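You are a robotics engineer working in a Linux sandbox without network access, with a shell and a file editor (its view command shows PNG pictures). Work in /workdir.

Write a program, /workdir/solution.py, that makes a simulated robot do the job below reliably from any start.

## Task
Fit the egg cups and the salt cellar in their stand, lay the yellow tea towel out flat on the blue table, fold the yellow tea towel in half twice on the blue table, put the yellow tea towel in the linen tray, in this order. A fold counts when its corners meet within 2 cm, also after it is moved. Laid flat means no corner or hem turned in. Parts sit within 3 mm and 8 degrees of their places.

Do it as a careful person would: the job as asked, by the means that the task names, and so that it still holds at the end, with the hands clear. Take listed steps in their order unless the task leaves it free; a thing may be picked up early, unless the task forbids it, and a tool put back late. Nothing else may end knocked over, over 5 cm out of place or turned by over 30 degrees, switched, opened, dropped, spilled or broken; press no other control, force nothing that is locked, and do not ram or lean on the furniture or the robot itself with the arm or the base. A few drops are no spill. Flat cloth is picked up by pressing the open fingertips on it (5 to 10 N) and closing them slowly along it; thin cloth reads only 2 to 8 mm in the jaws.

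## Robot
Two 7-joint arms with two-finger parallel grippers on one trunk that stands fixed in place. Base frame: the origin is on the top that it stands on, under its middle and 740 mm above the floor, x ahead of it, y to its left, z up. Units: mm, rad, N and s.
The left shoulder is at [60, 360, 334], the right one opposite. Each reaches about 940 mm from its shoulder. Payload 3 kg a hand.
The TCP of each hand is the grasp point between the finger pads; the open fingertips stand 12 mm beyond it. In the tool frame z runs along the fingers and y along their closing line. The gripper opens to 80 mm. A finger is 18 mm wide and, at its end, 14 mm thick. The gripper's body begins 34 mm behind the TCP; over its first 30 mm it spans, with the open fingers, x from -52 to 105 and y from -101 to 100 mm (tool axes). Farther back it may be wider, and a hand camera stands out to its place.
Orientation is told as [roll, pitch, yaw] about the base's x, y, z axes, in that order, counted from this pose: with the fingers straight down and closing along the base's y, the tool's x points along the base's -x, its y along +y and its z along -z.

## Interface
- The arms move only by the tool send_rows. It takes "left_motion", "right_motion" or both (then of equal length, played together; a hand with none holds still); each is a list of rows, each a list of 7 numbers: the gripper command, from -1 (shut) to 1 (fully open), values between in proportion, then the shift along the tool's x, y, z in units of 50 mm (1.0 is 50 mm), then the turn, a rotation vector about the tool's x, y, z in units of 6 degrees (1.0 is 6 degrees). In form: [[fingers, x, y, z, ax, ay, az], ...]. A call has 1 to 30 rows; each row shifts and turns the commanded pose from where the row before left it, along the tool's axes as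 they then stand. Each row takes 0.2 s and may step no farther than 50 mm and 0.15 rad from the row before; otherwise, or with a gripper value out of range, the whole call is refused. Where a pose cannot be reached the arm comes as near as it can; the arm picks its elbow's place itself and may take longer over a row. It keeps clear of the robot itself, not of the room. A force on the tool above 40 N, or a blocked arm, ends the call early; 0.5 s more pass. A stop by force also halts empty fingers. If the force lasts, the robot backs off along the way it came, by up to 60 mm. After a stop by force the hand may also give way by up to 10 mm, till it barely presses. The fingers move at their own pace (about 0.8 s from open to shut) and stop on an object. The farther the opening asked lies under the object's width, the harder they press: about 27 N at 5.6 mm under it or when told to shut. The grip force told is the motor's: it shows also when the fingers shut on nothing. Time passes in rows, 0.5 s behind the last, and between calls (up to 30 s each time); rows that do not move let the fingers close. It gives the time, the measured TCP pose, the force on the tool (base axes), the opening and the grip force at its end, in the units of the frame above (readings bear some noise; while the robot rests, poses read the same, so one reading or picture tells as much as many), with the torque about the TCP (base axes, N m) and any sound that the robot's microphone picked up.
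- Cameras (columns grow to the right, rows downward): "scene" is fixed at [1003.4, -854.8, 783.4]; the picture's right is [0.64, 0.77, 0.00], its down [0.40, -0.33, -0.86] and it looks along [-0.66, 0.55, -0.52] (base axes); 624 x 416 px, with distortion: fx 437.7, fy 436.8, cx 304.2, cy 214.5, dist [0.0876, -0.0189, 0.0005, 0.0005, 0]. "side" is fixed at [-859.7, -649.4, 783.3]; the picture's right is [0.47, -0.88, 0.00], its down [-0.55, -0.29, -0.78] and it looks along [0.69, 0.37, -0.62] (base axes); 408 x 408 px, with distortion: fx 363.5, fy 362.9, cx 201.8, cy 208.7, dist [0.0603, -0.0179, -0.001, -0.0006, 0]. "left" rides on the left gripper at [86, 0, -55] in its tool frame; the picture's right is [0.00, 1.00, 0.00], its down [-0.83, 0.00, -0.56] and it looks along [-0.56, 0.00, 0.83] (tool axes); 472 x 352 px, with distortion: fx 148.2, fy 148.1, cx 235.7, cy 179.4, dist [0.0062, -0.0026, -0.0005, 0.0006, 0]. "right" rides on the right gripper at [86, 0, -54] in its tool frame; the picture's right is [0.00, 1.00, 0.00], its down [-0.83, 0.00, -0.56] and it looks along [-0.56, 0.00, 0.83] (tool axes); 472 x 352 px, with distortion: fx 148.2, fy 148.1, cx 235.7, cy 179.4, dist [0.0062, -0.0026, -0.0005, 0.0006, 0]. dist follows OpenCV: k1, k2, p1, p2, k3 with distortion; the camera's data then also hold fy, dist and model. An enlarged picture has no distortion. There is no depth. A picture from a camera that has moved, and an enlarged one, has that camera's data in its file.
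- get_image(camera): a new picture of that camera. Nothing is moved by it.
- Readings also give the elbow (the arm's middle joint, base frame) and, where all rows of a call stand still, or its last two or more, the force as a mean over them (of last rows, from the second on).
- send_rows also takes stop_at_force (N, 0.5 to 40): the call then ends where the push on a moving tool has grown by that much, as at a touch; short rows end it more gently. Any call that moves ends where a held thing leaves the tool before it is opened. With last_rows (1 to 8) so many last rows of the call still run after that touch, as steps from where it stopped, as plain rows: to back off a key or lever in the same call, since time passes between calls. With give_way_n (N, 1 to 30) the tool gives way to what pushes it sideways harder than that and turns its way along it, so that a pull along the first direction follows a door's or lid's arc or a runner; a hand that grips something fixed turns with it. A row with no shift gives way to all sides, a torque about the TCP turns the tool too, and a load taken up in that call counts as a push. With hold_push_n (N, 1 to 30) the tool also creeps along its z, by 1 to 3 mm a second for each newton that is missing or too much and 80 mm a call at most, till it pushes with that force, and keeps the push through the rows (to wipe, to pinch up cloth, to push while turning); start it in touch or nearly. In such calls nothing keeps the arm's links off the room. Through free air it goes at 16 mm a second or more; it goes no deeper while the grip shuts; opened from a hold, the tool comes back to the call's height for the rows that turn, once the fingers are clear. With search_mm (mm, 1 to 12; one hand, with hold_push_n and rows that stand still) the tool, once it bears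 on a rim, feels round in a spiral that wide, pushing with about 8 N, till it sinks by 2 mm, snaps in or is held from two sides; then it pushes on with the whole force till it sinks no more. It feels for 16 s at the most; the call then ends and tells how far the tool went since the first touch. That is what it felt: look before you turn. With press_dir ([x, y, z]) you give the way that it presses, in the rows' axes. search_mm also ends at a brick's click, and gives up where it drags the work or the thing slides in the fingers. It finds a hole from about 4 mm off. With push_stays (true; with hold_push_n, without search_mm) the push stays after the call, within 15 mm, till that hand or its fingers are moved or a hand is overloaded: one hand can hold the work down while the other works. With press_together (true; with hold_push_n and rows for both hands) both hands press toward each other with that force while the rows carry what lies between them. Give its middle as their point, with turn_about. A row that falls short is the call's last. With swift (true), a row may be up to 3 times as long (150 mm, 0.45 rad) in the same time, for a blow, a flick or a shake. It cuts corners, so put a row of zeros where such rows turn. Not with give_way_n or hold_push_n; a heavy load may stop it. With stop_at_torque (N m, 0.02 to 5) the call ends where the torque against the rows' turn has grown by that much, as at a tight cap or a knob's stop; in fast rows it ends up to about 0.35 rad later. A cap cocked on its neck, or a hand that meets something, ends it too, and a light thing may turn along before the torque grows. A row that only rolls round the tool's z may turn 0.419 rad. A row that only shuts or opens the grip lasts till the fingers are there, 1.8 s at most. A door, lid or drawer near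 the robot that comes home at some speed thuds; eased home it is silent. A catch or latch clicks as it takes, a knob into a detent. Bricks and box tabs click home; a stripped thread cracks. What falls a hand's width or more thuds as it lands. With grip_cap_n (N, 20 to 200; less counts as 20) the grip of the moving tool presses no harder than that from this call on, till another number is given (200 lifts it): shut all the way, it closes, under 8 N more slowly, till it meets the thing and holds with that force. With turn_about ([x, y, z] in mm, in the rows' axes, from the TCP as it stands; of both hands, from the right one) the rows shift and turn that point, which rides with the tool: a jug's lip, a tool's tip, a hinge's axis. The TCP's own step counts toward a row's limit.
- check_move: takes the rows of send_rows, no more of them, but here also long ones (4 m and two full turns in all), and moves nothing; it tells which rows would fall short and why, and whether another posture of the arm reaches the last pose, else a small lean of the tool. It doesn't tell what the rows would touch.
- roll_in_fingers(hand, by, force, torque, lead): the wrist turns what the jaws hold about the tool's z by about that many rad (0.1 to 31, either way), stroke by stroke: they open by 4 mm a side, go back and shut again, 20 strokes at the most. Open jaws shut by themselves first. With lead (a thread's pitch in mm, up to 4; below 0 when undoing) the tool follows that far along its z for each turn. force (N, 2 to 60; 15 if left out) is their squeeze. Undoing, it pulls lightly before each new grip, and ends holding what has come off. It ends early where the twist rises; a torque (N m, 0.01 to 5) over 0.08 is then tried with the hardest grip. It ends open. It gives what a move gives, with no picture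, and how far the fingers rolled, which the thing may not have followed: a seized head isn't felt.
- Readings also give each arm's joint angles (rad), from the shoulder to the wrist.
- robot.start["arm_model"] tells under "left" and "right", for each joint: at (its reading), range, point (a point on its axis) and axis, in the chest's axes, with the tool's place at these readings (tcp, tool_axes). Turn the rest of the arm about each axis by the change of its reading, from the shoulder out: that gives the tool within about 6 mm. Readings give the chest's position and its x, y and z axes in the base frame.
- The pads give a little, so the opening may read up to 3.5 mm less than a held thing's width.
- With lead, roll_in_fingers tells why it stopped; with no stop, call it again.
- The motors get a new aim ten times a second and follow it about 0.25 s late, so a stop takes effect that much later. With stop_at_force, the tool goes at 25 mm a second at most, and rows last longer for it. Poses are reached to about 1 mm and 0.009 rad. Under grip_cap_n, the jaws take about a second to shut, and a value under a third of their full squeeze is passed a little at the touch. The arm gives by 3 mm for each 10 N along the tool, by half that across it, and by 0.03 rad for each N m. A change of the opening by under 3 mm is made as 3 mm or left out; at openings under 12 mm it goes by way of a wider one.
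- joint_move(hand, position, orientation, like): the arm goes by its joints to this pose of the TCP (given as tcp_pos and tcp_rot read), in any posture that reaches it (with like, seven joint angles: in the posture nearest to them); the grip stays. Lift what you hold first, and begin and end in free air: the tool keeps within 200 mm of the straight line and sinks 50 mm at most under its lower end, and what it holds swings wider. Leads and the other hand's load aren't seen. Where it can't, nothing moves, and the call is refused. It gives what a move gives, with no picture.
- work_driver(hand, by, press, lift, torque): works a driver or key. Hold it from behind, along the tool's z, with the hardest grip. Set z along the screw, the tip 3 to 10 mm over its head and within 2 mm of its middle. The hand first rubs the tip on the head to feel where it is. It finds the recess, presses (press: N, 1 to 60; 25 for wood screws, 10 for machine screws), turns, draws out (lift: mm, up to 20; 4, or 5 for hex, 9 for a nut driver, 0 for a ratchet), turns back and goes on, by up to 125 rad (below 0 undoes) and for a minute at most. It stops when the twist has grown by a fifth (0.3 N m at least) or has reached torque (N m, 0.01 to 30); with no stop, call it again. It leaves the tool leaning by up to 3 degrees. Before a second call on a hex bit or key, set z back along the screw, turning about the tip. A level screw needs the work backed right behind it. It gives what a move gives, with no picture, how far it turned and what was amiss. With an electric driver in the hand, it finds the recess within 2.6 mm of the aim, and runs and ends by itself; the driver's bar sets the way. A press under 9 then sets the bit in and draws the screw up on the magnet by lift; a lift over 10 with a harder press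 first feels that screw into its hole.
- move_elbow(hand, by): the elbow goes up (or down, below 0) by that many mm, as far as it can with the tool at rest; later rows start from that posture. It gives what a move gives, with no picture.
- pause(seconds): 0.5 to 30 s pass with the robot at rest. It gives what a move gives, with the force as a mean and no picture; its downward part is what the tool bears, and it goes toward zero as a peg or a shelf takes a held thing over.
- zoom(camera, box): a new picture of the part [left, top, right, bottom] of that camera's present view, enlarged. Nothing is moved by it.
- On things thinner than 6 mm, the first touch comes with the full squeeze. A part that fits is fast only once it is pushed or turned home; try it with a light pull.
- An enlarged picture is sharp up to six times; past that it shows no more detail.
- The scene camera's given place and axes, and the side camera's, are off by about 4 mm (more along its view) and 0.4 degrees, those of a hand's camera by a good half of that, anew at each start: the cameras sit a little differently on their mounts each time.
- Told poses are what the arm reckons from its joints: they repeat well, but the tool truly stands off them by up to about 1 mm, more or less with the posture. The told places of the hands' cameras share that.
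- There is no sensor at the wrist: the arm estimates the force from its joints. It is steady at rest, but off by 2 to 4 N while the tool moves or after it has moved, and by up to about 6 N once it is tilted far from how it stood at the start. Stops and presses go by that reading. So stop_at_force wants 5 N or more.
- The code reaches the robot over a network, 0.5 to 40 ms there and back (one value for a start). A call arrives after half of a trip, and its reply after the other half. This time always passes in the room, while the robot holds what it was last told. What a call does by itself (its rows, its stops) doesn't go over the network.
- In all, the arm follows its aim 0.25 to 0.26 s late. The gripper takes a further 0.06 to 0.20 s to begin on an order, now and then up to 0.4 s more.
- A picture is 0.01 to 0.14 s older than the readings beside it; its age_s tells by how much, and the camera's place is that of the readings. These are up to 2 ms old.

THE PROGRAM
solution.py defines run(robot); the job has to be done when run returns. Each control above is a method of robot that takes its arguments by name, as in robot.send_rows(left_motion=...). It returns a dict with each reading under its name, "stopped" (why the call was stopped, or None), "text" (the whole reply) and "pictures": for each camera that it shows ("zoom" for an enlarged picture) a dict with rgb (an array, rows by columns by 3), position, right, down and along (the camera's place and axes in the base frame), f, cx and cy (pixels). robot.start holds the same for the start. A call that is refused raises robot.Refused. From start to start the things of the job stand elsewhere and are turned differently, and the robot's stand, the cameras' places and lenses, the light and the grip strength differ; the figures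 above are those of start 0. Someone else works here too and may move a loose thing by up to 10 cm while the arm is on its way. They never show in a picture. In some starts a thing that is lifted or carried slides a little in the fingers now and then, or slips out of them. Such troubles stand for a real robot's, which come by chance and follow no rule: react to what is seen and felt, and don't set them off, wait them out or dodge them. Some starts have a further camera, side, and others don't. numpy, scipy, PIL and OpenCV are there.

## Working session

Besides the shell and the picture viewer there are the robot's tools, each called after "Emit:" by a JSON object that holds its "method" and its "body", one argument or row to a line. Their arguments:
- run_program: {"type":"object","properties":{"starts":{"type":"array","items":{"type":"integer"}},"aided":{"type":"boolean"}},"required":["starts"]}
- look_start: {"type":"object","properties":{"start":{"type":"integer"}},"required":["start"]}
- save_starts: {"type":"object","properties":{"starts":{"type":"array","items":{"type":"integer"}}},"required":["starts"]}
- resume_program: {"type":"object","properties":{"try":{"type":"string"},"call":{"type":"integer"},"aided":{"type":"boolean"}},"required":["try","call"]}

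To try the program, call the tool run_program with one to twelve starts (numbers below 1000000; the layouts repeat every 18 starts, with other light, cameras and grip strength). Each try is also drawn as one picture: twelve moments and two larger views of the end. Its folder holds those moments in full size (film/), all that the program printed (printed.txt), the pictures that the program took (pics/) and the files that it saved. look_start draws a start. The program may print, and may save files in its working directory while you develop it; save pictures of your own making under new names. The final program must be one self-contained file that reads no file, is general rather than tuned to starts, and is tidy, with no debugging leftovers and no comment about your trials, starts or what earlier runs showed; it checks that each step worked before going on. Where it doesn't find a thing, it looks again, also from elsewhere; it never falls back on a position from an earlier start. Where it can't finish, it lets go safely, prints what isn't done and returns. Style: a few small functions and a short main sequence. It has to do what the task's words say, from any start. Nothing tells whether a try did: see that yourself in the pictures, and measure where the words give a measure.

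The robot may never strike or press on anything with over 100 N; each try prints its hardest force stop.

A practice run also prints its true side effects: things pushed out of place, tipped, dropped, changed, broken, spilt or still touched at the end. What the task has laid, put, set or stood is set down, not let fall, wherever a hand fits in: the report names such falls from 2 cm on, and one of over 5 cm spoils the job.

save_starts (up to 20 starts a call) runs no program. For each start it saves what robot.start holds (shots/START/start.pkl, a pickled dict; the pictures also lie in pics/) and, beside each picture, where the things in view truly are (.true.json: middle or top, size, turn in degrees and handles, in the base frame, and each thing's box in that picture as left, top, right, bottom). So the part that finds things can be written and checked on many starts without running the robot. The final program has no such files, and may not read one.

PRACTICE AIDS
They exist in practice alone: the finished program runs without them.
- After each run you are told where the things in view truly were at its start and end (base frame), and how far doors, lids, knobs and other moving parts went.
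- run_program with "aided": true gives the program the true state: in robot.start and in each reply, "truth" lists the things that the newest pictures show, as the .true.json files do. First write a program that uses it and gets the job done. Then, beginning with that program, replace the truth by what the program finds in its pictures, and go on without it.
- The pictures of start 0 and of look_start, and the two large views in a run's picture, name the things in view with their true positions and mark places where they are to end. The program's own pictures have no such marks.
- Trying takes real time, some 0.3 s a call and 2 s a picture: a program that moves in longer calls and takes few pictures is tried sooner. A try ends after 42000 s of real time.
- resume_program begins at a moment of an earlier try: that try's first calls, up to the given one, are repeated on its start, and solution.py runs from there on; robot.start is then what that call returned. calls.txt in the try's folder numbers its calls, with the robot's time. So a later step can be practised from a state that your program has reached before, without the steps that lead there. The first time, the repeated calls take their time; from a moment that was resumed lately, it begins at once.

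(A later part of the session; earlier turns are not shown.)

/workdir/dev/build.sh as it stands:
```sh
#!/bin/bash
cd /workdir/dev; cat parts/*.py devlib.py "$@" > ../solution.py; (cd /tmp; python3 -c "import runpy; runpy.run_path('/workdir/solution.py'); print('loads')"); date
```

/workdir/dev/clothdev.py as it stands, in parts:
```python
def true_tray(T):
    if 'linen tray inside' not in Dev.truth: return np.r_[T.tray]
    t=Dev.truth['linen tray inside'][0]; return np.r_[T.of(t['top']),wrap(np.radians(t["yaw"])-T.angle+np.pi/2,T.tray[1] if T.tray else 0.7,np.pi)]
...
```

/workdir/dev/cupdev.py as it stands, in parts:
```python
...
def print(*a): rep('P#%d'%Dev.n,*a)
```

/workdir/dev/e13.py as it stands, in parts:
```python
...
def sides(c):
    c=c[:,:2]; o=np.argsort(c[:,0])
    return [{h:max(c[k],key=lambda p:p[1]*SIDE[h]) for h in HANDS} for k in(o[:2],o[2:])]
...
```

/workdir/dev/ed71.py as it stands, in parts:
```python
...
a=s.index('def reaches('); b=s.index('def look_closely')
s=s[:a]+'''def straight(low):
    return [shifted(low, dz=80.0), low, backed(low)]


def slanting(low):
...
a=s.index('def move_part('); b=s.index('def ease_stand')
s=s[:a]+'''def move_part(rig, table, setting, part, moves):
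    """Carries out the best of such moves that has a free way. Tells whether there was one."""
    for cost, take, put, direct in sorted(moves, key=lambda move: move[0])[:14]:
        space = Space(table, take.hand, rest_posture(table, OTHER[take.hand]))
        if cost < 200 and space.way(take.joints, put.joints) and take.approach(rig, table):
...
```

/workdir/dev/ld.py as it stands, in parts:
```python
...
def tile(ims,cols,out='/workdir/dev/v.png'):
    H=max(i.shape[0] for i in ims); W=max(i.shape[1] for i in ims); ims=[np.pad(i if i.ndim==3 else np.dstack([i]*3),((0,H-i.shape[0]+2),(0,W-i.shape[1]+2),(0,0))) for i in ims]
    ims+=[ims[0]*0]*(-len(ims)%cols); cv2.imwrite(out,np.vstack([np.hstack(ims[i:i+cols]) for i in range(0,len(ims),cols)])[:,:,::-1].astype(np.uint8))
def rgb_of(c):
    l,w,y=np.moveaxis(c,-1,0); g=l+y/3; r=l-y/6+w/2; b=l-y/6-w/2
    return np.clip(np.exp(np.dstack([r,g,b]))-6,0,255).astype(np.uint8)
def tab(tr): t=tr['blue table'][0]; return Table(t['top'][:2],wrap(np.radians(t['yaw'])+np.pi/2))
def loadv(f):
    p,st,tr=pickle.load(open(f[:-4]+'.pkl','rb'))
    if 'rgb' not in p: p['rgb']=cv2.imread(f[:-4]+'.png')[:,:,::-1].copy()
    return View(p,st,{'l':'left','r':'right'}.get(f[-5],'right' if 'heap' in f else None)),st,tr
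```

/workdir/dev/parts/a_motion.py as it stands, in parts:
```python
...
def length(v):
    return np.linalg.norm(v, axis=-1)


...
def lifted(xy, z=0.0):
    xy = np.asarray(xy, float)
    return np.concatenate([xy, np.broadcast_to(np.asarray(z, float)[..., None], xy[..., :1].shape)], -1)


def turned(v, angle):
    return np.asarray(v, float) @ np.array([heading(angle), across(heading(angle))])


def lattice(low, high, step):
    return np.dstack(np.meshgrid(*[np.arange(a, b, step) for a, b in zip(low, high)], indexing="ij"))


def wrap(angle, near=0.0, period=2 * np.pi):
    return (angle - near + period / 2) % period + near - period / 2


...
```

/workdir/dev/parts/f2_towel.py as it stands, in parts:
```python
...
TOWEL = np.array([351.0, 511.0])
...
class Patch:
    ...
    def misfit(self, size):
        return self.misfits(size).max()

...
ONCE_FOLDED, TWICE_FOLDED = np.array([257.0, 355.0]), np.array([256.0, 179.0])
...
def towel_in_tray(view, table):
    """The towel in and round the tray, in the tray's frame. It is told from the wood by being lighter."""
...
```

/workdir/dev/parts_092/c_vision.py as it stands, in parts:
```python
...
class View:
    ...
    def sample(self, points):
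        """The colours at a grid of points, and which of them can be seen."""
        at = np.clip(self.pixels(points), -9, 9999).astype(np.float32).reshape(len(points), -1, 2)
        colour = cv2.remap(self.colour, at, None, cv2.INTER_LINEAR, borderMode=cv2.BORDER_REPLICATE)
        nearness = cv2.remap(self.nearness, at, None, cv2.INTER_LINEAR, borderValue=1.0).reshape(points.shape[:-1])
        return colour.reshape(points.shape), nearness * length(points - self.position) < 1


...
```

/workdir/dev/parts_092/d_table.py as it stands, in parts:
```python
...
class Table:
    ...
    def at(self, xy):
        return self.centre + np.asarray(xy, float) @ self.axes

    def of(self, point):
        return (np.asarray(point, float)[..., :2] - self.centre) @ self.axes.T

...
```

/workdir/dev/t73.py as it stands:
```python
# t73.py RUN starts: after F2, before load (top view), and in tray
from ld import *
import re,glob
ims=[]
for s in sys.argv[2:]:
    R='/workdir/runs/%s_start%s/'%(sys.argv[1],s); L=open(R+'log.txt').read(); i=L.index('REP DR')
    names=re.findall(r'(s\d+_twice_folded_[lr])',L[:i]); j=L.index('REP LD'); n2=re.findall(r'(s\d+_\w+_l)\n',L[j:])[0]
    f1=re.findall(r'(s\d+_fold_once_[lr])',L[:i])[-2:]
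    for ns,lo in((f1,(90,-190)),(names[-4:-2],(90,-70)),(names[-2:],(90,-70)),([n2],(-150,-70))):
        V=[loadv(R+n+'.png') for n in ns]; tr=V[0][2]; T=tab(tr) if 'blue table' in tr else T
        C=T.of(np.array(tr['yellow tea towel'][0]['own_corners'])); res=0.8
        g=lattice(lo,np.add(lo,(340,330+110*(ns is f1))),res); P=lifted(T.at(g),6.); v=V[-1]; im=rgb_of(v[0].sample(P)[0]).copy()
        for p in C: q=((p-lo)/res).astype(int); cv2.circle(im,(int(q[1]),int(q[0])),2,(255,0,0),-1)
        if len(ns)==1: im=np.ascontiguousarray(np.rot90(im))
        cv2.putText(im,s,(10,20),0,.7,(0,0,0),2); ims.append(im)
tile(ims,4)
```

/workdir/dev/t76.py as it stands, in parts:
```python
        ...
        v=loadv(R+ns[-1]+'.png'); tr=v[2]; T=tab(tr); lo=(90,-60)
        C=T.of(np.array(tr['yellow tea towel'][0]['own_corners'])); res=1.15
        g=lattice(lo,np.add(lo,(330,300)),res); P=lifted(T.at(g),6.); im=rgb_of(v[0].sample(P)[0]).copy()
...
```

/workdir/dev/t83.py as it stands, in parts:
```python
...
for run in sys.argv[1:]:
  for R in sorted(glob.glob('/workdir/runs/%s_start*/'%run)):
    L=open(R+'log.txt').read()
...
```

```bash
cd /workdir/dev; cat ld.py; cat > t84.py <<'EOF'
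# tray views: extents vs truth
from ld import *
import re,glob
ims=[]
for d in sorted(sum([glob.glob('/workdir/runs/%s_start*/'%r) for r in sys.argv[1:]],[])):
    try: L=open(d+'log.txt').read()
    except: continue
    for m in re.finditer('REP LD',L):
        n=re.findall(r'(s\d+_\w+_l)\n',L[m.start():])
        if not n: continue
        v,st,tr=loadv(d+n[0]+'.png')[:3]; T=tab(tr); t=tr['linen tray inside'][0]
        T.tray=(T.of(t['top']),wrap(np.radians(t["yaw"])-T.angle+np.pi/2,1.57,np.pi))
        c=np.array(tr['yellow tea towel'][0]['own_corners'])
        try: p=towel_in_tray(v,T)
        except Exception as e: print(d,e); continue
        C=turned(turned(T.of(c)-T.tray[0],-T.tray[1]),-p.turn); o=np.argsort(c[:,2]); C=C[o]; z=c[o,2]
        G=max(length(c[:,None]-c).max(),0); Gxy=length(C[:,None]-C).max()
        if G>60: continue
        q=turned(p.points,-p.turn); lo,hi=q.min(0),q.max(0)
        print(d[14:17],d[-4:-1],'G%2d xy%2d'%(G,Gxy),'dl%2d dw%2d'%tuple(np.ptp(C,axis=0)),'box %d %d'%tuple(hi-lo),'area %.3f'%(p.area/TOWEL.prod()*4),'m%d'%p.misfit(TWICE_FOLDED),p.curls.astype(int),p.sides.astype(int))
        g=lattice((-165,-120),(165,120),0.85); im=rgb_of(v.sample(lifted(T.at(T.tray[0]+turned(g,T.tray[1])),9.))[0]).copy()
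        for x in turned(T.of(c)-T.tray[0],-T.tray[1]): k=((x-(-165,-120))/.85).astype(int); cv2.circle(im,(int(k[1]),int(k[0])),2,(255,0,0),-1)
        cv2.putText(im,d[-4:-1]+' G%d'%G,(5,18),0,.6,(0,0,255),2)
        if d[14:17]==sys.argv[-1]: ims.append(im)
tile(ims,4)
EOF
./build.sh cupdev.py clothdev.py m1.py; python3 t84.py 077 079 087 088
```

```text
import glob,pickle,json,sys
for _f in sorted(glob.glob('/workdir/dev/parts/*.py')): exec(compile(open(_f).read(),_f,'exec'))
np.set_printoptions(precision=2,suppress=True,linewidth=200)
def tile(ims,cols,out='/workdir/dev/v.png'):
    H=max(i.shape[0] for i in ims); W=max(i.shape[1] for i in ims); ims=[np.pad(i if i.ndim==3 else np.dstack([i]*3),((0,H-i.shape[0]+2),(0,W-i.shape[1]+2),(0,0))) for i in ims]
    ims+=[ims[0]*0]*(-len(ims)%cols); cv2.imwrite(out,np.vstack([np.hstack(ims[i:i+cols]) for i in range(0,len(ims),cols)])[:,:,::-1].astype(np.uint8))
def rgb_of(c):
    l,w,y=np.moveaxis(c,-1,0); g=l+y/3; r=l-y/6+w/2; b=l-y/6-w/2
    return np.clip(np.exp(np.dstack([r,g,b]))-6,0,255).astype(np.uint8)
def tab(tr): t=tr['blue table'][0]; return Table(t['top'][:2],wrap(np.radians(t['yaw'])+np.pi/2))
def loadv(f):
    p,st,tr=pickle.load(open(f[:-4]+'.pkl','rb'))
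    if 'rgb' not in p: p['rgb']=cv2.imread(f[:-4]+'.png')[:,:,::-1].copy()
    return View(p,st,{'l':'left','r':'right'}.get(f[-5],'right' if 'heap' in f else None)),st,tr
loads
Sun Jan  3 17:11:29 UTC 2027
077 180 G14 xy14 dl10 dw10 box 260 186 area 1.030 m1 [4 1 3 7] [179 253 178 257]
077 182 G17 xy16 dl13 dw12 box 262 191 area 1.022 m3 [1 4 4 6] [178 255 173 257]
077 184 G52 xy52 dl33 dw39 box 274 193 area 1.068 m6 [ 5 14 15 24] [189 254 178 265]
077 185 G15 xy12 dl 9 dw 9 box 266 189 area 1.057 m3 [3 1 3 5] [182 256 178 261]
077 186 G50 xy50 dl16 dw47 box 265 205 area 1.107 m9 [ 6  6  2 13] [197 253 185 260]
077 187 G12 xy 8 dl 5 dw 7 box 258 190 area 1.015 m3 [2 2 3 6] [173 249 181 252]
077 188 G13 xy11 dl10 dw 7 box 266 194 area 1.022 m4 [ 4  7 19 12] [181 254 182 250]
077 191 G41 xy41 dl22 dw38 box 266 192 area 1.079 m5 [3 0 2 2] [187 259 178 262]
079 193 G27 xy27 dl20 dw21 box 280 192 area 1.056 m4 [ 4  6  5 14] [183 254 178 260]
079 196 G11 xy11 dl 2 dw11 box 264 190 area 1.090 m4 [ 4  1  1 10] [183 258 184 261]
079 197 G13 xy11 dl 6 dw10 box 264 190 area 1.077 m4 [1 2 2 1] [185 259 182 258]
079 198 G19 xy15 dl14 dw11 box 266 191 area 1.055 m3 [2 5 5 7] [184 256 177 261]
079 200 G19 xy15 dl14 dw11 box 274 183 area 1.050 m4 [1 6 8 6] [181 260 175 263]
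079 208 G41 xy31 dl 9 dw29 box 261 193 area 1.064 m4 [2 0 1 5] [182 252 186 256]
087 202 G42 xy42 dl 2 dw41 box 258 199 area 1.126 m8 [3 2 4 3] [195 254 196 254]
087 204 G42 xy42 dl21 dw38 box 272 196 area 1.087 m7 [ 6  1  2 15] [189 259 179 265]
087 206 G13 xy12 dl 7 dw10 box 258 188 area 1.028 m1 [6 7 1 0] [179 252 177 256]
087 207 G50 xy50 dl26 dw45 box 267 200 area 1.086 m8 [11  2  3 13] [191 261 179 263]
087 209 G13 xy12 dl11 dw 7 box 261 188 area 1.011 m3 [ 3 12  4 11] [178 252 176 255]
087 210 G24 xy18 dl16 dw10 box 267 187 area 1.057 m4 [ 1 11 10  6] [183 256 180 262]
087 212 G43 xy43 dl 7 dw43 box 260 207 area 1.143 m10 [3 1 2 5] [198 256 196 257]
087 213 G11 xy 7 dl 2 dw 7 box 261 190 area 1.075 m4 [1 3 3 4] [184 257 184 258]
087 221 G12 xy10 dl 4 dw10 box 271 188 area 1.039 m3 [1 1 4 5] [181 252 176 259]
088 204 G10 xy 7 dl 7 dw 4 box 263 179 area 1.029 m2 [2 3 5 4] [177 255 176 259]
088 205 G32 xy25 dl25 dw 7 box 267 190 area 1.068 m5 [ 1  5 13  4] [181 255 185 263]
088 212 G29 xy25 dl24 dw 6 box 270 190 area 1.083 m6 [ 1  4 10  5] [181 259 186 264]
088 216 G12 xy10 dl 9 dw 3 box 267 185 area 1.060 m4 [2 3 5 0] [179 258 180 263]
088 218 G12 xy11 dl11 dw 2 box 270 184 area 1.061 m3 [1 6 5 3] [180 258 182 261]
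088 220 G10 xy 7 dl 5 dw 4 box 270 183 area 1.016 m4 [ 3 15  0  5] [177 258 171 260]
088 226 G 9 xy 8 dl 5 dw 8 box 260 183 area 1.040 m1 [4 1 1 1] [179 255 178 258]
088 227 G19 xy12 dl12 dw 7 box 265 189 area 1.037 m2 [1 2 5 8] [178 255 177 259]
088 229 G22 xy22 dl12 dw22 box 263 198 area 1.022 m3 [ 5 14  7 23] [177 255 178 255]
088 231 G 9 xy 8 dl 3 dw 8 box 261 184 area 1.042 m2 [2 0 3 2] [178 257 175 259]
088 235 G13 xy12 dl12 dw 4 box 266 191 area 1.048 m3 [ 4 13  7  3] [179 254 181 260]
```

View /workdir/dev/v.png

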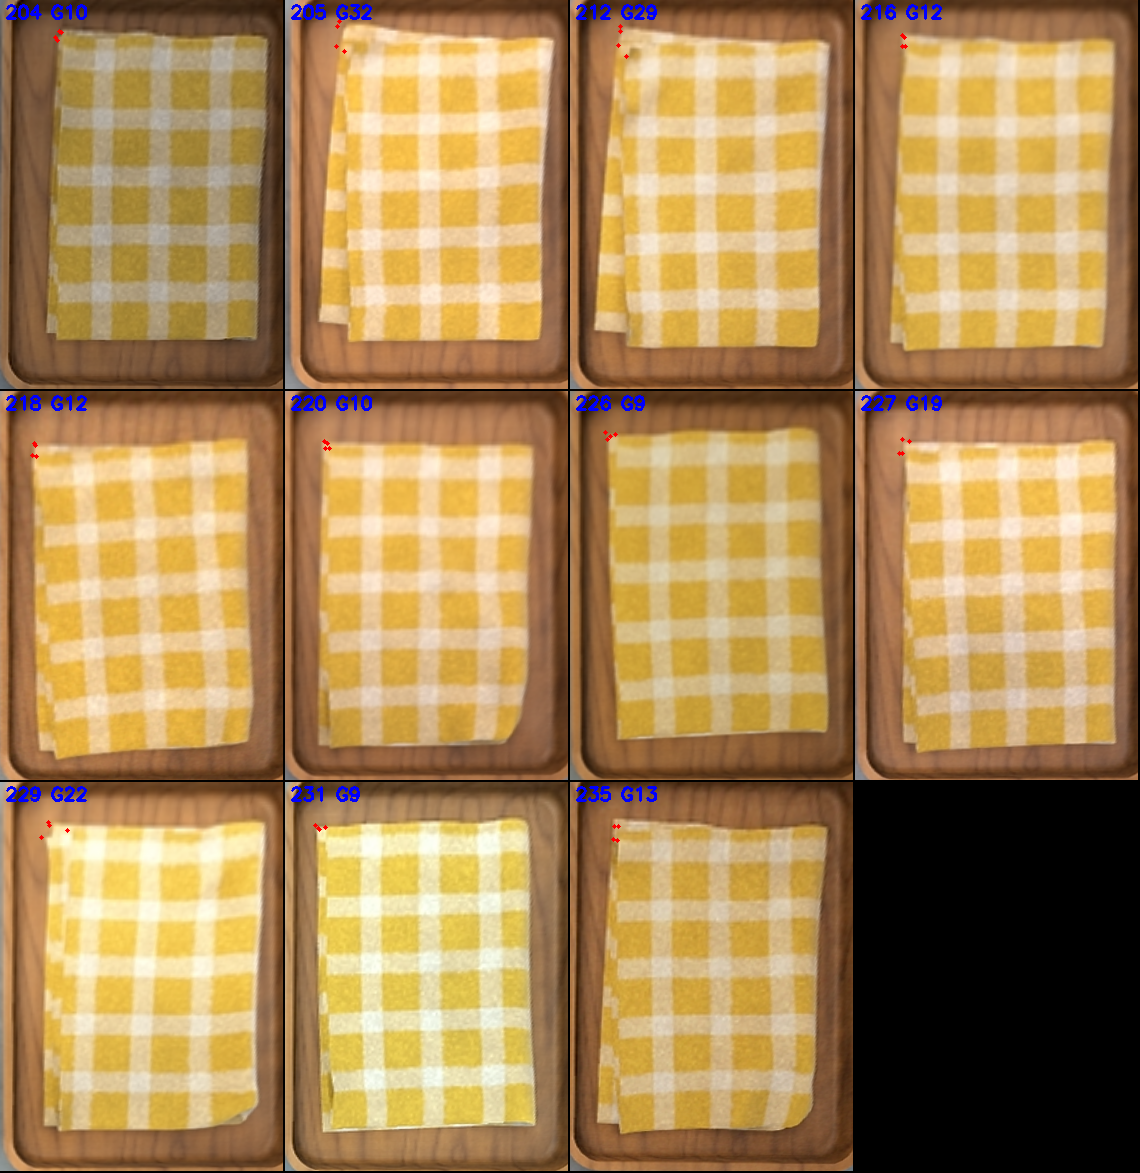

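```bash
cd /workdir/dev; cat > t85.py <<'EOF'
import sys,re,glob,numpy as np
for d in sorted(sum([glob.glob('/workdir/runs/%s_start*/'%r) for r in sys.argv[1:]],[])):
    L=open(d+'log.txt').read()
    if 'REP LD' not in L: continue
    j=L.index('REP LD'); 
    def at(i,after=False):
        m=re.findall(r'(?:   C|corners) (\[\[.*\]\])',L[:i]); return np.array(eval(m[-1]))
    end=at(j); o=np.argsort(end[:,2])
    flat=at(L.rindex('>> pinch_middle',0,j)); f1=at(L.rindex('REP FOLD1',0,j)); f2=at(L.rindex('REP F2',0,j)); dr=at(L.rindex('REP DR',0,j))
    nm=[('F' if c[0]>180 else 'N')+('L' if c[1]>100 else 'R') for c in flat]; o=np.argsort(nm)
    print(d[14:17],d[-4:-1],[nm[k] for k in o] if '204' in d else '',*[n+str(a[o,2]) for n,a in(('flat',flat),('F1',f1),('F2',f2),('DR',dr),('LD',end))],'F1x',f1[o,0],'F2x',f2[o,0],'y',f2[o,1]-f2[o,1].min())
EOF
python3 t85.py 087 088
```

```text
087 202  flat[1 7 8 4] F1[-10 -15  10   1] F2[ 2 17  3  1] DR[ 3 16  3  1] LD[ 6 12  8  6] F1x [399 392 355 353] F2x [365 348 354 353] y [1 9 7 0]
087 204 ['FL', 'FR', 'NL', 'NR'] flat[ 1  1 12  8] F1[-3 -7 11  1] F2[9 7 7 1] DR[5 3 3 1] LD[ 6  8 10  6] F1x [400 402 359 354] F2x [367 358 354 350] y [ 0 11 18 18]
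087 206  flat[11  8  7 15] F1[  5 -12  11   1] F2[3 9 2 1] DR[ 0  9  0 -1] LD[ 8 14  7  6] F1x [405 395 354 353] F2x [368 360 362 360] y [ 9  0  7 12]
087 207  flat[ 1  1 14  2] F1[ 0 -1 14  1] F2[ 1  2 12  1] DR[-3  3 -6 -8] LD[ 6  8 11  6] F1x [403 398 358 356] F2x [366 348 369 366] y [23 23  0  3]
087 209  flat[ 4  1 18 18] F1[ 0 -2 18  1] F2[4 8 4 1] DR[1 5 0 0] LD[ 9 11  7  6] F1x [404 400 354 353] F2x [365 357 363 361] y [5 0 1 5]
087 210  flat[13  5 17 11] F1[ 8 -5 18  1] F2[10 20  8  1] DR[ 8 18  6  1] LD[13 23 13  6] F1x [400 399 353 352] F2x [354 343 354 352] y [2 0 2 2]
087 212  flat[ 4  1 20 17] F1[-8 -6 11  2] F2[26 16  5  2] DR[24  9  3  1] LD[ 6 10  7  6] F1x [400 396 357 356] F2x [367 352 363 361] y [ 0 16 17 10]
087 213  flat[ 1  7 16 13] F1[ -6 -10  12   1] F2[5 6 3 1] DR[4 5 3 1] LD[12 17 11  6] F1x [398 398 355 356] F2x [372 367 363 363] y [0 3 7 1]
087 221  flat[ 1 11 14 14] F1[ 1 -8 12  1] F2[3 8 3 1] DR[2 7 2 1] LD[ 9 15  8  6] F1x [402 401 353 352] F2x [369 365 362 362] y [3 0 5 1]
088 204 ['FL', 'FR', 'NL', 'NR'] flat[1 6 9 1] F1[-4 -4 12 10] F2[ 9 14  9  7] DR[ 9 15  8  7] LD[13 19 14 11] F1x [402 400 355 353] F2x [364 342 360 358] y [0 2 3 5]
088 205  flat[ 1 13  1  7] F1[ 1 -5  7  1] F2[ 7 19  5  1] DR[ 7 19  5  1] LD[10 26  9  6] F1x [399 395 357 359] F2x [360 352 359 359] y [ 4  0  5 12]
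088 212  flat[ 6 10  8  1] F1[ -1 -16   9   1] F2[ 9 17  9  1] DR[ 9 17  8  1] LD[12 22 16  6] F1x [401 388 360 359] F2x [370 360 367 365] y [ 5  0  9 14]
088 216  flat[1 1 1 4] F1[-6 -8  5  3] F2[ 7 14  5  4] DR[ 5 12  5  3] LD[11 17 10  8] F1x [402 401 359 357] F2x [371 367 364 361] y [ 2  0 14 15]
088 218  flat[14  1  3  5] F1[ 6 -8  3  1] F2[ 6 13  2  1] DR[ 5 12  2  1] LD[ 9 14  8  6] F1x [402 401 356 355] F2x [366 361 362 361] y [ 2  0 14 12]
088 220  flat[1 6 1 4] F1[ -4 -11   4   1] F2[4 9 3 1] DR[4 8 3 1] LD[10 15  8  6] F1x [403 400 355 354] F2x [363 356 360 358] y [ 0  1 10  9]
088 226  flat[1 1 1 1] F1[-5 -8  3  1] F2[8 7 2 1] DR[7 9 2 1] LD[10 12  9  7] F1x [399 402 357 352] F2x [369 363 361 356] y [ 0  1 10  7]
088 227  flat[1 4 1 6] F1[ -1 -10   2   1] F2[ 4 16  3  1] DR[ 3 15  3  1] LD[10 21  8  6] F1x [403 398 358 357] F2x [365 358 358 357] y [ 0  0 11  3]
088 229  flat[4 1 1 1] F1[ 4 -4  4  7] F2[5 8 3 5] DR[0 5 0 2] LD[ 9 11  9  7] F1x [403 400 358 354] F2x [367 363 363 359] y [13  0  8 20]
088 231  flat[1 1 1 3] F1[ -7 -10   2   1] F2[12 10  2  1] DR[12 12  2  1] LD[10 11  8  6] F1x [397 398 359 357] F2x [377 371 368 366] y [ 0  2 15 13]
088 235  flat[ 1  1 10  1] F1[2 1 9 2] F2[6 7 8 2] DR[5 7 7 2] LD[11 13  9  6] F1x [400 402 358 357] F2x [370 366 367 365] y [ 0  1 13 10]
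```

```bash
cd /workdir/runs; for d in 07[79]_* 08[78]_*; do grep -E '^(F#|ramp)' $d/rep.txt | sed -E 's/ off[^ ]*//; s/F#[0-9]* //' | tr '\n' ';' | grep -oE '[^;]*;(ramp;)+[^;]*' | sed "s/^/${d:0:3}:${d:9} /"; done
```

```text
077:180 z[7,1,1,33] tip[6,3,6,17] m5 ;ramp;z[7,1,1,13] tip[6,3,4,8] m3 FLAT
077:181 z[2,1,1,1] tip[1,4,7,12] m13 ;ramp;z[2,1,1,1] tip[2,5,7,10] m7 
077:181 z[1,1,1,1] tip[4,10,2,7] m13 ;ramp;z[1,3,1,1] tip[2,16,2,6] m7 
077:181 z[1,2,1,1] tip[6,3,9,17] m6 ;ramp;z[1,2,1,1] tip[3,4,6,16] m3 
077:181 z[1,13,14,16] tip[6,8,15,4] m13 ;ramp;z[1,9,12,16] tip[5,3,19,4] m8 
077:181 z[1,8,21,6] tip[8,10,16,2] m10 ;ramp;z[1,7,19,6] tip[6,10,10,2] m10 
077:181 z[1,7,1,6] tip[4,9,14,3] m5 ;ramp;z[1,7,1,6] tip[4,3,7,4] m4 FLAT
077:182 z[18,2,9,17] tip[12,5,8,9] m12 ;ramp;z[16,1,2,14] tip[6,7,1,8] m8 
077:182 z[1,9,1,1] tip[9,5,4,16] m8 ;ramp;z[1,8,1,1] tip[3,4,4,8] m8 
077:185 z[4,1,7,10] tip[6,8,1,8] m11 ;ramp;z[4,1,7,7] tip[5,1,3,5] m12 
077:185 z[3,12,5,4] tip[4,6,4,13] m6 ;ramp;z[3,10,5,2] tip[1,6,3,8] m7 FLAT
077:186 z[1,1,7,1] tip[21,13,11,6] m7 ;ramp;z[1,1,1,1] tip[16,5,17,7] m1 
077:186 z[1,1,5,4] tip[16,8,6,7] m6 ;ramp;z[1,1,4,2] tip[13,8,7,5] m3 
077:186 z[1,1,3,3] tip[14,13,10,2] m4 ;ramp;z[1,1,1,3] tip[11,13,15,2] m3 
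077:186 z[1,1,4,5] tip[15,9,4,5] m2 ;ramp;z[1,1,4,5] tip[16,8,3,4] m2 
077:186 z[17,14,11,18] tip[9,17,5,8] m1 ;ramp;z[14,16,9,11] tip[7,10,4,7] m2 
077:186 z[13,5,12,11] tip[7,20,1,5] m6 ;ramp;z[13,2,12,10] tip[5,26,0,7] m2 
077:186 z[12,15,8,18] tip[15,8,3,5] m10 ;ramp;z[10,14,8,19] tip[12,7,5,6] m4 
077:186 z[13,7,11,19] tip[7,10,3,5] m10 ;ramp;z[11,1,11,19] tip[7,2,2,4] m7 
077:186 z[9,1,7,15] tip[8,7,3,5] m8 ;ramp;z[9,1,7,12] tip[10,3,4,1] m3 
077:187 z[1,14,4,12] tip[4,6,11,5] m13 ;ramp;z[1,6,1,9] tip[3,4,13,4] m12 
077:187 z[1,7,11,9] tip[23,6,4,9] m12 ;ramp;z[1,6,11,4] tip[26,5,5,3] m10 
077:187 z[7,1,1,9] tip[4,8,6,10] m5 ;ramp;z[7,1,1,8] tip[5,8,6,11] m5 
077:187 z[7,1,1,8] tip[5,17,0,6] m5 ;ramp;z[7,1,1,9] tip[6,15,1,3] m2 
077:188 z[1,1,1,3] tip[4,11,4,5] m13 ;ramp;z[1,1,1,1] tip[3,5,3,4] m13 
077:188 z[1,1,1,3] tip[12,6,4,4] m2 ;ramp;z[1,1,1,3] tip[6,7,5,5] m3 FLAT
077:188 z[1,6,1,1] tip[13,4,5,1] m5 ;ramp;z[1,5,1,1] tip[8,3,12,3] m3 
077:188 z[1,1,1,6] tip[17,8,3,3] m13 ;ramp;z[1,1,1,6] tip[12,7,5,3] m8 
077:188 z[1,1,1,3] tip[23,10,7,4] m6 ;ramp;z[1,1,1,3] tip[23,9,11,5] m4 
077:188 z[2,1,1,6] tip[20,8,6,6] m9 ;ramp;z[2,1,1,4] tip[29,8,5,1] m9 
077:189 z[5,12,1,11] tip[2,10,6,11] m4 ;ramp;z[5,9,1,12] tip[1,5,4,15] m4 
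077:189 z[6,6,1,13] tip[4,11,5,11] m5 ;ramp;z[6,1,1,13] tip[4,16,7,11] m4 
077:189 z[5,7,1,18] tip[5,3,3,12] m4 ;ramp;z[5,7,1,12] tip[5,4,3,5] m4 FLAT
077:190 z[23,1,2,1] tip[6,5,4,21] m9 ;ramp;z[17,1,2,1] tip[3,5,4,13] m10 
077:190 z[16,5,1,14] tip[9,3,8,30] m7 ;ramp;z[9,5,1,1] tip[5,5,5,10] m3 
079:192 z[25,1,1,6] tip[13,7,7,9] m15 ;ramp;z[8,1,1,5] tip[7,7,6,8] m15 
079:192 z[7,7,5,16] tip[5,9,11,6] m7 ;ramp;z[7,1,1,12] tip[6,6,8,6] m7 FLAT
079:192 z[19,14,6,7] tip[8,11,6,9] m18 ;ramp;z[20,12,6,2] tip[17,8,7,12] m19 
079:192 z[15,12,14,20] tip[7,9,5,13] m14 ;ramp;z[10,9,14,18] tip[4,5,4,6] m14 
079:192 z[10,12,13,18] tip[6,8,7,10] m13 ;ramp;z[9,12,9,18] tip[6,8,6,8] m12 
079:192 z[1,1,1,1] tip[6,2,12,7] m10 ;ramp;z[1,1,1,1] tip[4,1,18,6] m9 
079:192 z[1,1,1,1] tip[9,3,6,9] m9 ;ramp;z[1,1,1,1] tip[9,3,5,14] m7 
079:192 z[1,1,7,1] tip[8,1,19,4] m10 ;ramp;z[1,1,1,1] tip[6,3,9,3] m10 
079:195 z[1,1,1,14] tip[2,5,10,7] m5 ;ramp;z[1,1,1,11] tip[1,9,5,6] m3 FLAT
079:195 z[1,3,15,15] tip[5,13,2,8] m10 ;ramp;z[1,5,16,9] tip[5,8,5,6] m6 FLAT
079:196 z[1,13,2,9] tip[14,9,15,4] m8 ;ramp;z[1,1,1,9] tip[7,12,18,3] m4 
079:196 z[1,1,1,12] tip[13,8,5,3] m5 ;ramp;z[1,1,1,12] tip[18,5,6,3] m5 
079:198 z[15,7,2,21] tip[4,4,11,9] m17 ;ramp;z[15,5,1,12] tip[6,4,13,6] m16 
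079:198 z[3,1,1,15] tip[3,3,8,16] m18 ;ramp;z[3,1,1,8] tip[3,4,2,10] m18 
079:198 z[2,1,1,9] tip[3,5,6,8] m18 ;ramp;z[2,1,1,9] tip[4,5,3,8] m18 
079:198 z[20,3,6,19] tip[5,2,5,7] m17 ;ramp;z[14,3,6,12] tip[8,3,4,4] m18 
079:198 z[14,3,6,12] tip[2,5,11,4] m17 ;ramp;z[14,3,1,12] tip[4,5,17,3] m18 
079:199 z[11,1,10,9] tip[11,11,17,4] m14 ;ramp;z[8,1,3,8] tip[10,4,8,6] m13 
079:199 z[8,1,1,8] tip[9,9,13,4] m13 ;ramp;z[8,1,3,8] tip[10,8,6,6] m8 
079:199 z[12,3,1,4] tip[6,13,9,9] m13 ;ramp;z[12,1,1,4] tip[6,6,1,9] m12 
079:199 z[12,1,1,4] tip[6,10,5,10] m12 ;ramp;z[11,1,1,3] tip[5,6,8,10] m10 
079:199 z[3,1,13,2] tip[13,4,8,7] m18 ;ramp;z[4,1,9,2] tip[7,4,9,8] m16 
079:199 z[15,1,1,8] tip[15,11,7,3] m7 ;ramp;z[19,1,2,7] tip[9,8,5,4] m3 FLAT
079:200 z[14,2,3,4] tip[10,10,7,7] m5 ;ramp;z[9,1,1,1] tip[7,7,9,8] m4 FLAT
079:201 z[14,2,3,11] tip[6,6,12,5] m4 ;ramp;z[12,1,1,9] tip[6,4,18,7] m4 
079:203 z[1,1,1,17] tip[8,5,3,13] m15 ;ramp;z[1,1,1,13] tip[7,5,3,7] m16 
079:203 z[9,11,1,21] tip[8,3,16,8] m3 ;ramp;z[9,10,1,14] tip[9,4,16,4] m3 
079:203 z[13,1,1,18] tip[9,3,17,6] m12 ;ramp;z[3,1,7,13] tip[7,3,6,2] m8 
079:203 z[1,1,7,14] tip[13,5,5,3] m3 ;ramp;z[1,1,7,14] tip[16,7,5,2] m3 
087:202 z[15,1,7,10] tip[5,2,5,7] m7 FLAT;ramp;z[8,1,7,4] tip[4,2,6,6] m5 FLAT
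087:204 z[12,1,1,3] tip[9,8,6,8] m20 ;ramp;z[10,1,1,3] tip[9,7,6,7] m19 
087:204 z[14,1,1,8] tip[5,4,6,4] m7 ;ramp;z[12,1,1,8] tip[5,4,5,5] m5 FLAT
087:204 z[17,1,1,14] tip[10,9,7,4] m4 ;ramp;z[10,1,1,14] tip[9,10,5,5] m4 
087:204 z[5,1,1,11] tip[8,10,6,5] m3 ;ramp;z[5,1,1,11] tip[9,6,7,4] m3 
087:204 z[5,1,1,11] tip[8,6,6,6] m18 ;ramp;z[5,1,1,10] tip[7,12,6,4] m14 
087:204 z[6,1,11,10] tip[5,3,4,5] m19 ;ramp;z[6,1,11,10] tip[5,3,4,5] m18 
087:204 z[8,1,6,7] tip[8,4,4,9] m20 ;ramp;z[19,1,6,8] tip[11,6,3,7] m4 
087:205 z[8,1,1,2] tip[5,5,10,5] m17 ;ramp;z[10,1,1,2] tip[5,3,8,5] m18 
087:206 z[18,12,11,17] tip[8,3,12,6] m4 ;ramp;z[11,12,9,12] tip[6,3,7,9] m4 
087:206 z[10,17,5,13] tip[5,14,8,4] m11 ;ramp;z[10,9,1,13] tip[4,5,14,4] m7 
087:207 z[5,4,1,10] tip[7,5,7,12] m18 ;ramp;z[17,4,1,15] tip[5,6,8,2] m6 
087:207 z[17,14,1,7] tip[11,5,6,2] m17 ;ramp;z[12,7,1,6] tip[8,3,3,3] m17 
087:207 z[12,7,1,7] tip[9,3,7,1] m18 ;ramp;z[12,7,1,7] tip[9,3,7,1] m17 
087:207 z[3,9,1,6] tip[9,8,11,9] m16 ;ramp;z[18,9,1,18] tip[10,3,8,4] m4 
087:207 z[18,14,1,17] tip[10,14,7,7] m14 ;ramp;z[13,9,1,16] tip[6,5,5,5] m14 
087:209 z[7,1,1,3] tip[8,4,5,3] m18 ;ramp;z[6,1,1,3] tip[8,3,5,3] m18 
087:209 z[15,1,1,14] tip[7,6,4,12] m9 ;ramp;z[13,1,1,9] tip[4,11,5,7] m8 
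087:209 z[11,1,1,5] tip[7,5,5,16] m4 ;ramp;z[11,1,1,7] tip[6,6,5,11] m1 
087:209 z[10,2,1,7] tip[4,13,3,8] m12 ;ramp;z[10,3,1,7] tip[4,10,4,8] m9 
087:209 z[16,4,1,14] tip[6,4,6,6] m20 ;ramp;z[18,4,1,18] tip[6,4,4,7] m6 FLAT
087:210 z[4,1,12,8] tip[8,7,6,7] m18 ;ramp;z[18,1,11,20] tip[8,5,4,6] m4 
087:210 z[18,2,22,17] tip[8,7,14,4] m6 ;ramp;z[12,1,14,17] tip[5,6,9,5] m6 
087:210 z[23,8,1,13] tip[13,4,5,4] m6 ;ramp;z[17,8,1,13] tip[8,4,6,5] m5 
087:212 z[3,7,11,4] tip[6,4,10,7] m20 ;ramp;z[3,7,8,9] tip[4,6,8,13] m15 
087:212 z[10,4,5,11] tip[8,4,11,2] m2 ;ramp;z[11,4,4,11] tip[8,4,4,1] m2 
087:212 z[11,5,3,11] tip[8,4,13,1] m2 ;ramp;z[11,5,1,11] tip[8,4,17,1] m3 
087:212 z[17,1,5,11] tip[9,5,4,16] m5 ;ramp;z[10,1,5,10] tip[6,5,4,16] m5 
087:212 z[9,8,10,12] tip[2,6,5,3] m16 ;ramp;z[9,8,10,12] tip[2,6,5,3] m16 
087:212 z[6,12,6,2] tip[8,7,8,5] m5 ;ramp;z[5,11,4,1] tip[2,7,3,5] m4 FLAT
087:213 z[23,2,1,21] tip[14,8,5,4] m4 ;ramp;z[14,2,1,21] tip[9,9,6,5] m4 
087:213 z[14,1,1,17] tip[10,11,5,3] m16 ;ramp;z[13,1,1,17] tip[9,14,5,3] m6 
087:213 z[20,2,1,6] tip[12,6,5,3] m4 ;ramp;z[16,2,1,6] tip[11,6,5,3] m4 
087:213 z[16,1,1,6] tip[12,3,6,1] m7 ;ramp;z[15,1,1,6] tip[11,5,7,1] m7 
087:213 z[16,1,7,18] tip[4,4,4,9] m6 ;ramp;z[16,1,7,13] tip[4,4,3,7] m6 FLAT
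087:217 z[32,12,1,15] tip[5,8,5,10] m17 ;ramp;z[26,8,1,14] tip[4,7,3,8] m15 
087:217 z[1,1,1,8] tip[7,11,5,19] m13 ;ramp;z[1,1,1,1] tip[5,9,4,14] m14 
087:217 z[1,1,1,7] tip[5,4,8,19] m14 ;ramp;z[1,1,1,2] tip[6,4,5,15] m15 
087:219 z[3,1,1,7] tip[4,7,6,8] m19 ;ramp;z[3,1,1,7] tip[6,7,6,10] m19 
087:219 z[3,1,1,6] tip[1,10,7,7] m18 ;ramp;z[3,1,1,8] tip[3,7,7,6] m19 
087:219 z[25,1,1,16] tip[14,8,4,4] m16 ;ramp;z[15,1,1,16] tip[8,10,7,5] m13 
087:219 z[8,1,1,10] tip[11,6,6,3] m5 ;ramp;z[7,1,1,10] tip[11,6,6,3] m5 
087:219 z[12,1,1,10] tip[9,6,5,2] m19 ;ramp;z[9,1,1,10] tip[6,3,5,3] m19 
087:219 z[17,1,1,26] tip[14,5,4,15] m3 ;ramp;z[16,1,1,16] tip[7,5,3,6] m4 FLAT
088:204 z[10,1,6,1] tip[7,3,5,9] m4 ;ramp;z[9,1,6,1] tip[6,5,5,5] m4 FLAT
088:212 z[10,3,12,1] tip[5,5,11,4] m5 ;ramp;ramp;z[10,3,10,1] tip[5,3,9,2] m6 
088:212 z[1,1,4,1] tip[2,4,5,8] m7 ;ramp;z[1,1,4,1] tip[2,5,5,9] m7 
088:215 z[6,36,1,14] tip[2,18,7,11] m19 ;ramp;ramp;z[7,32,1,13] tip[4,6,7,5] m17 
088:215 z[1,1,-46,8] tip[19,4,5,6] m16 ;ramp;ramp;z[1,1,-47,8] tip[19,3,5,6] m17 
088:215 z[1,-45,-105,9] tip[3,5,4,9] m2 ;ramp;ramp;z[1,-45,-105,9] tip[5,5,4,8] m2 
088:215 z[9,-61,1,13] tip[6,7,9,10] m5 ;ramp;ramp;z[9,-61,1,11] tip[6,6,6,10] m5 
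088:218 z[1,-70,-29,12] tip[4,6,2,10] m3 ;ramp;ramp;z[1,-70,-29,11] tip[8,5,2,9] m3 
088:218 z[1,-35,-32,10] tip[18,2,1,2] m2 ;ramp;z[1,-35,-32,10] tip[18,2,0,2] m2 
088:226 z[1,1,11,1] tip[4,9,9,0] m6 ;ramp;z[1,1,11,1] tip[4,10,8,1] m5 
088:226 z[1,5,1,1] tip[6,3,4,9] m7 ;ramp;z[1,5,1,1] tip[6,3,4,8] m7 
088:226 z[1,1,17,1] tip[4,5,11,2] m6 ;ramp;z[1,1,17,1] tip[4,5,9,2] m6 
088:226 z[1,6,1,1] tip[3,5,7,9] m7 ;ramp;ramp;z[1,6,1,1] tip[3,4,7,9] m7 
088:226 z[1,1,1,1] tip[7,15,3,7] m9 ;ramp;ramp;z[1,1,1,1] tip[4,7,3,7] m7 FLAT
088:229 z[10,16,3,11] tip[1,6,4,8] m6 ;ramp;ramp;z[10,15,3,10] tip[3,6,6,4] m5 
088:229 z[1,1,-15,7] tip[6,6,4,3] m5 ;ramp;ramp;z[1,1,-15,7] tip[6,6,4,3] m5 
088:231 z[1,1,1,3] tip[1,4,6,5] m3 ;ramp;z[1,1,1,3] tip[1,4,5,5] m3 
```

```bash
cd /workdir/dev; python3 t73.py 088 205 218 226 235 && echo ok; for s in 205 212 218 220 226 227 231 235; do grep -B1 '^F2' ../runs/088_start$s/rep.txt | tr '\n' ' '; echo; done
```

```text
ok
sv#304 A0.26 [180,256,181,253] m2 F2 G23 x[0,0,1,-8] y[0,-7,-8,-12] z[1,5,7,19] 
sv#493 A0.26 [182,255,183,246] m1 F2 G22 x[0,5,1,-6] y[0,-9,-6,-14] z[1,9,9,17] 
sv#530 A0.25 [179,255,181,242] m1 F2 G18 x[0,1,5,0] y[0,2,-10,-12] z[1,2,6,13] 
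sv#349 A0.26 [180,259,181,250] m3 F2 G12 x[0,2,5,-2] y[0,1,-9,-8] z[1,3,4,9] 
sv#586 A0.25 [175,259,177,244] m2 F2 G16 x[0,5,7,13] y[0,4,-6,-7] z[1,2,7,8] 
sv#468 A0.25 [176,258,184,244] m3 F2 G17 x[0,1,8,1] y[0,8,-3,-3] z[1,3,4,16] 
sv#434 A0.25 [179,253,183,242] m2 F2 G20 x[0,2,5,11] y[0,2,-11,-13] z[1,2,10,12] 
sv#635 A0.26 [182,252,185,240] m2 F2 G13 x[0,5,1,2] y[0,-9,-8,4] z[2,6,7,8] 
```

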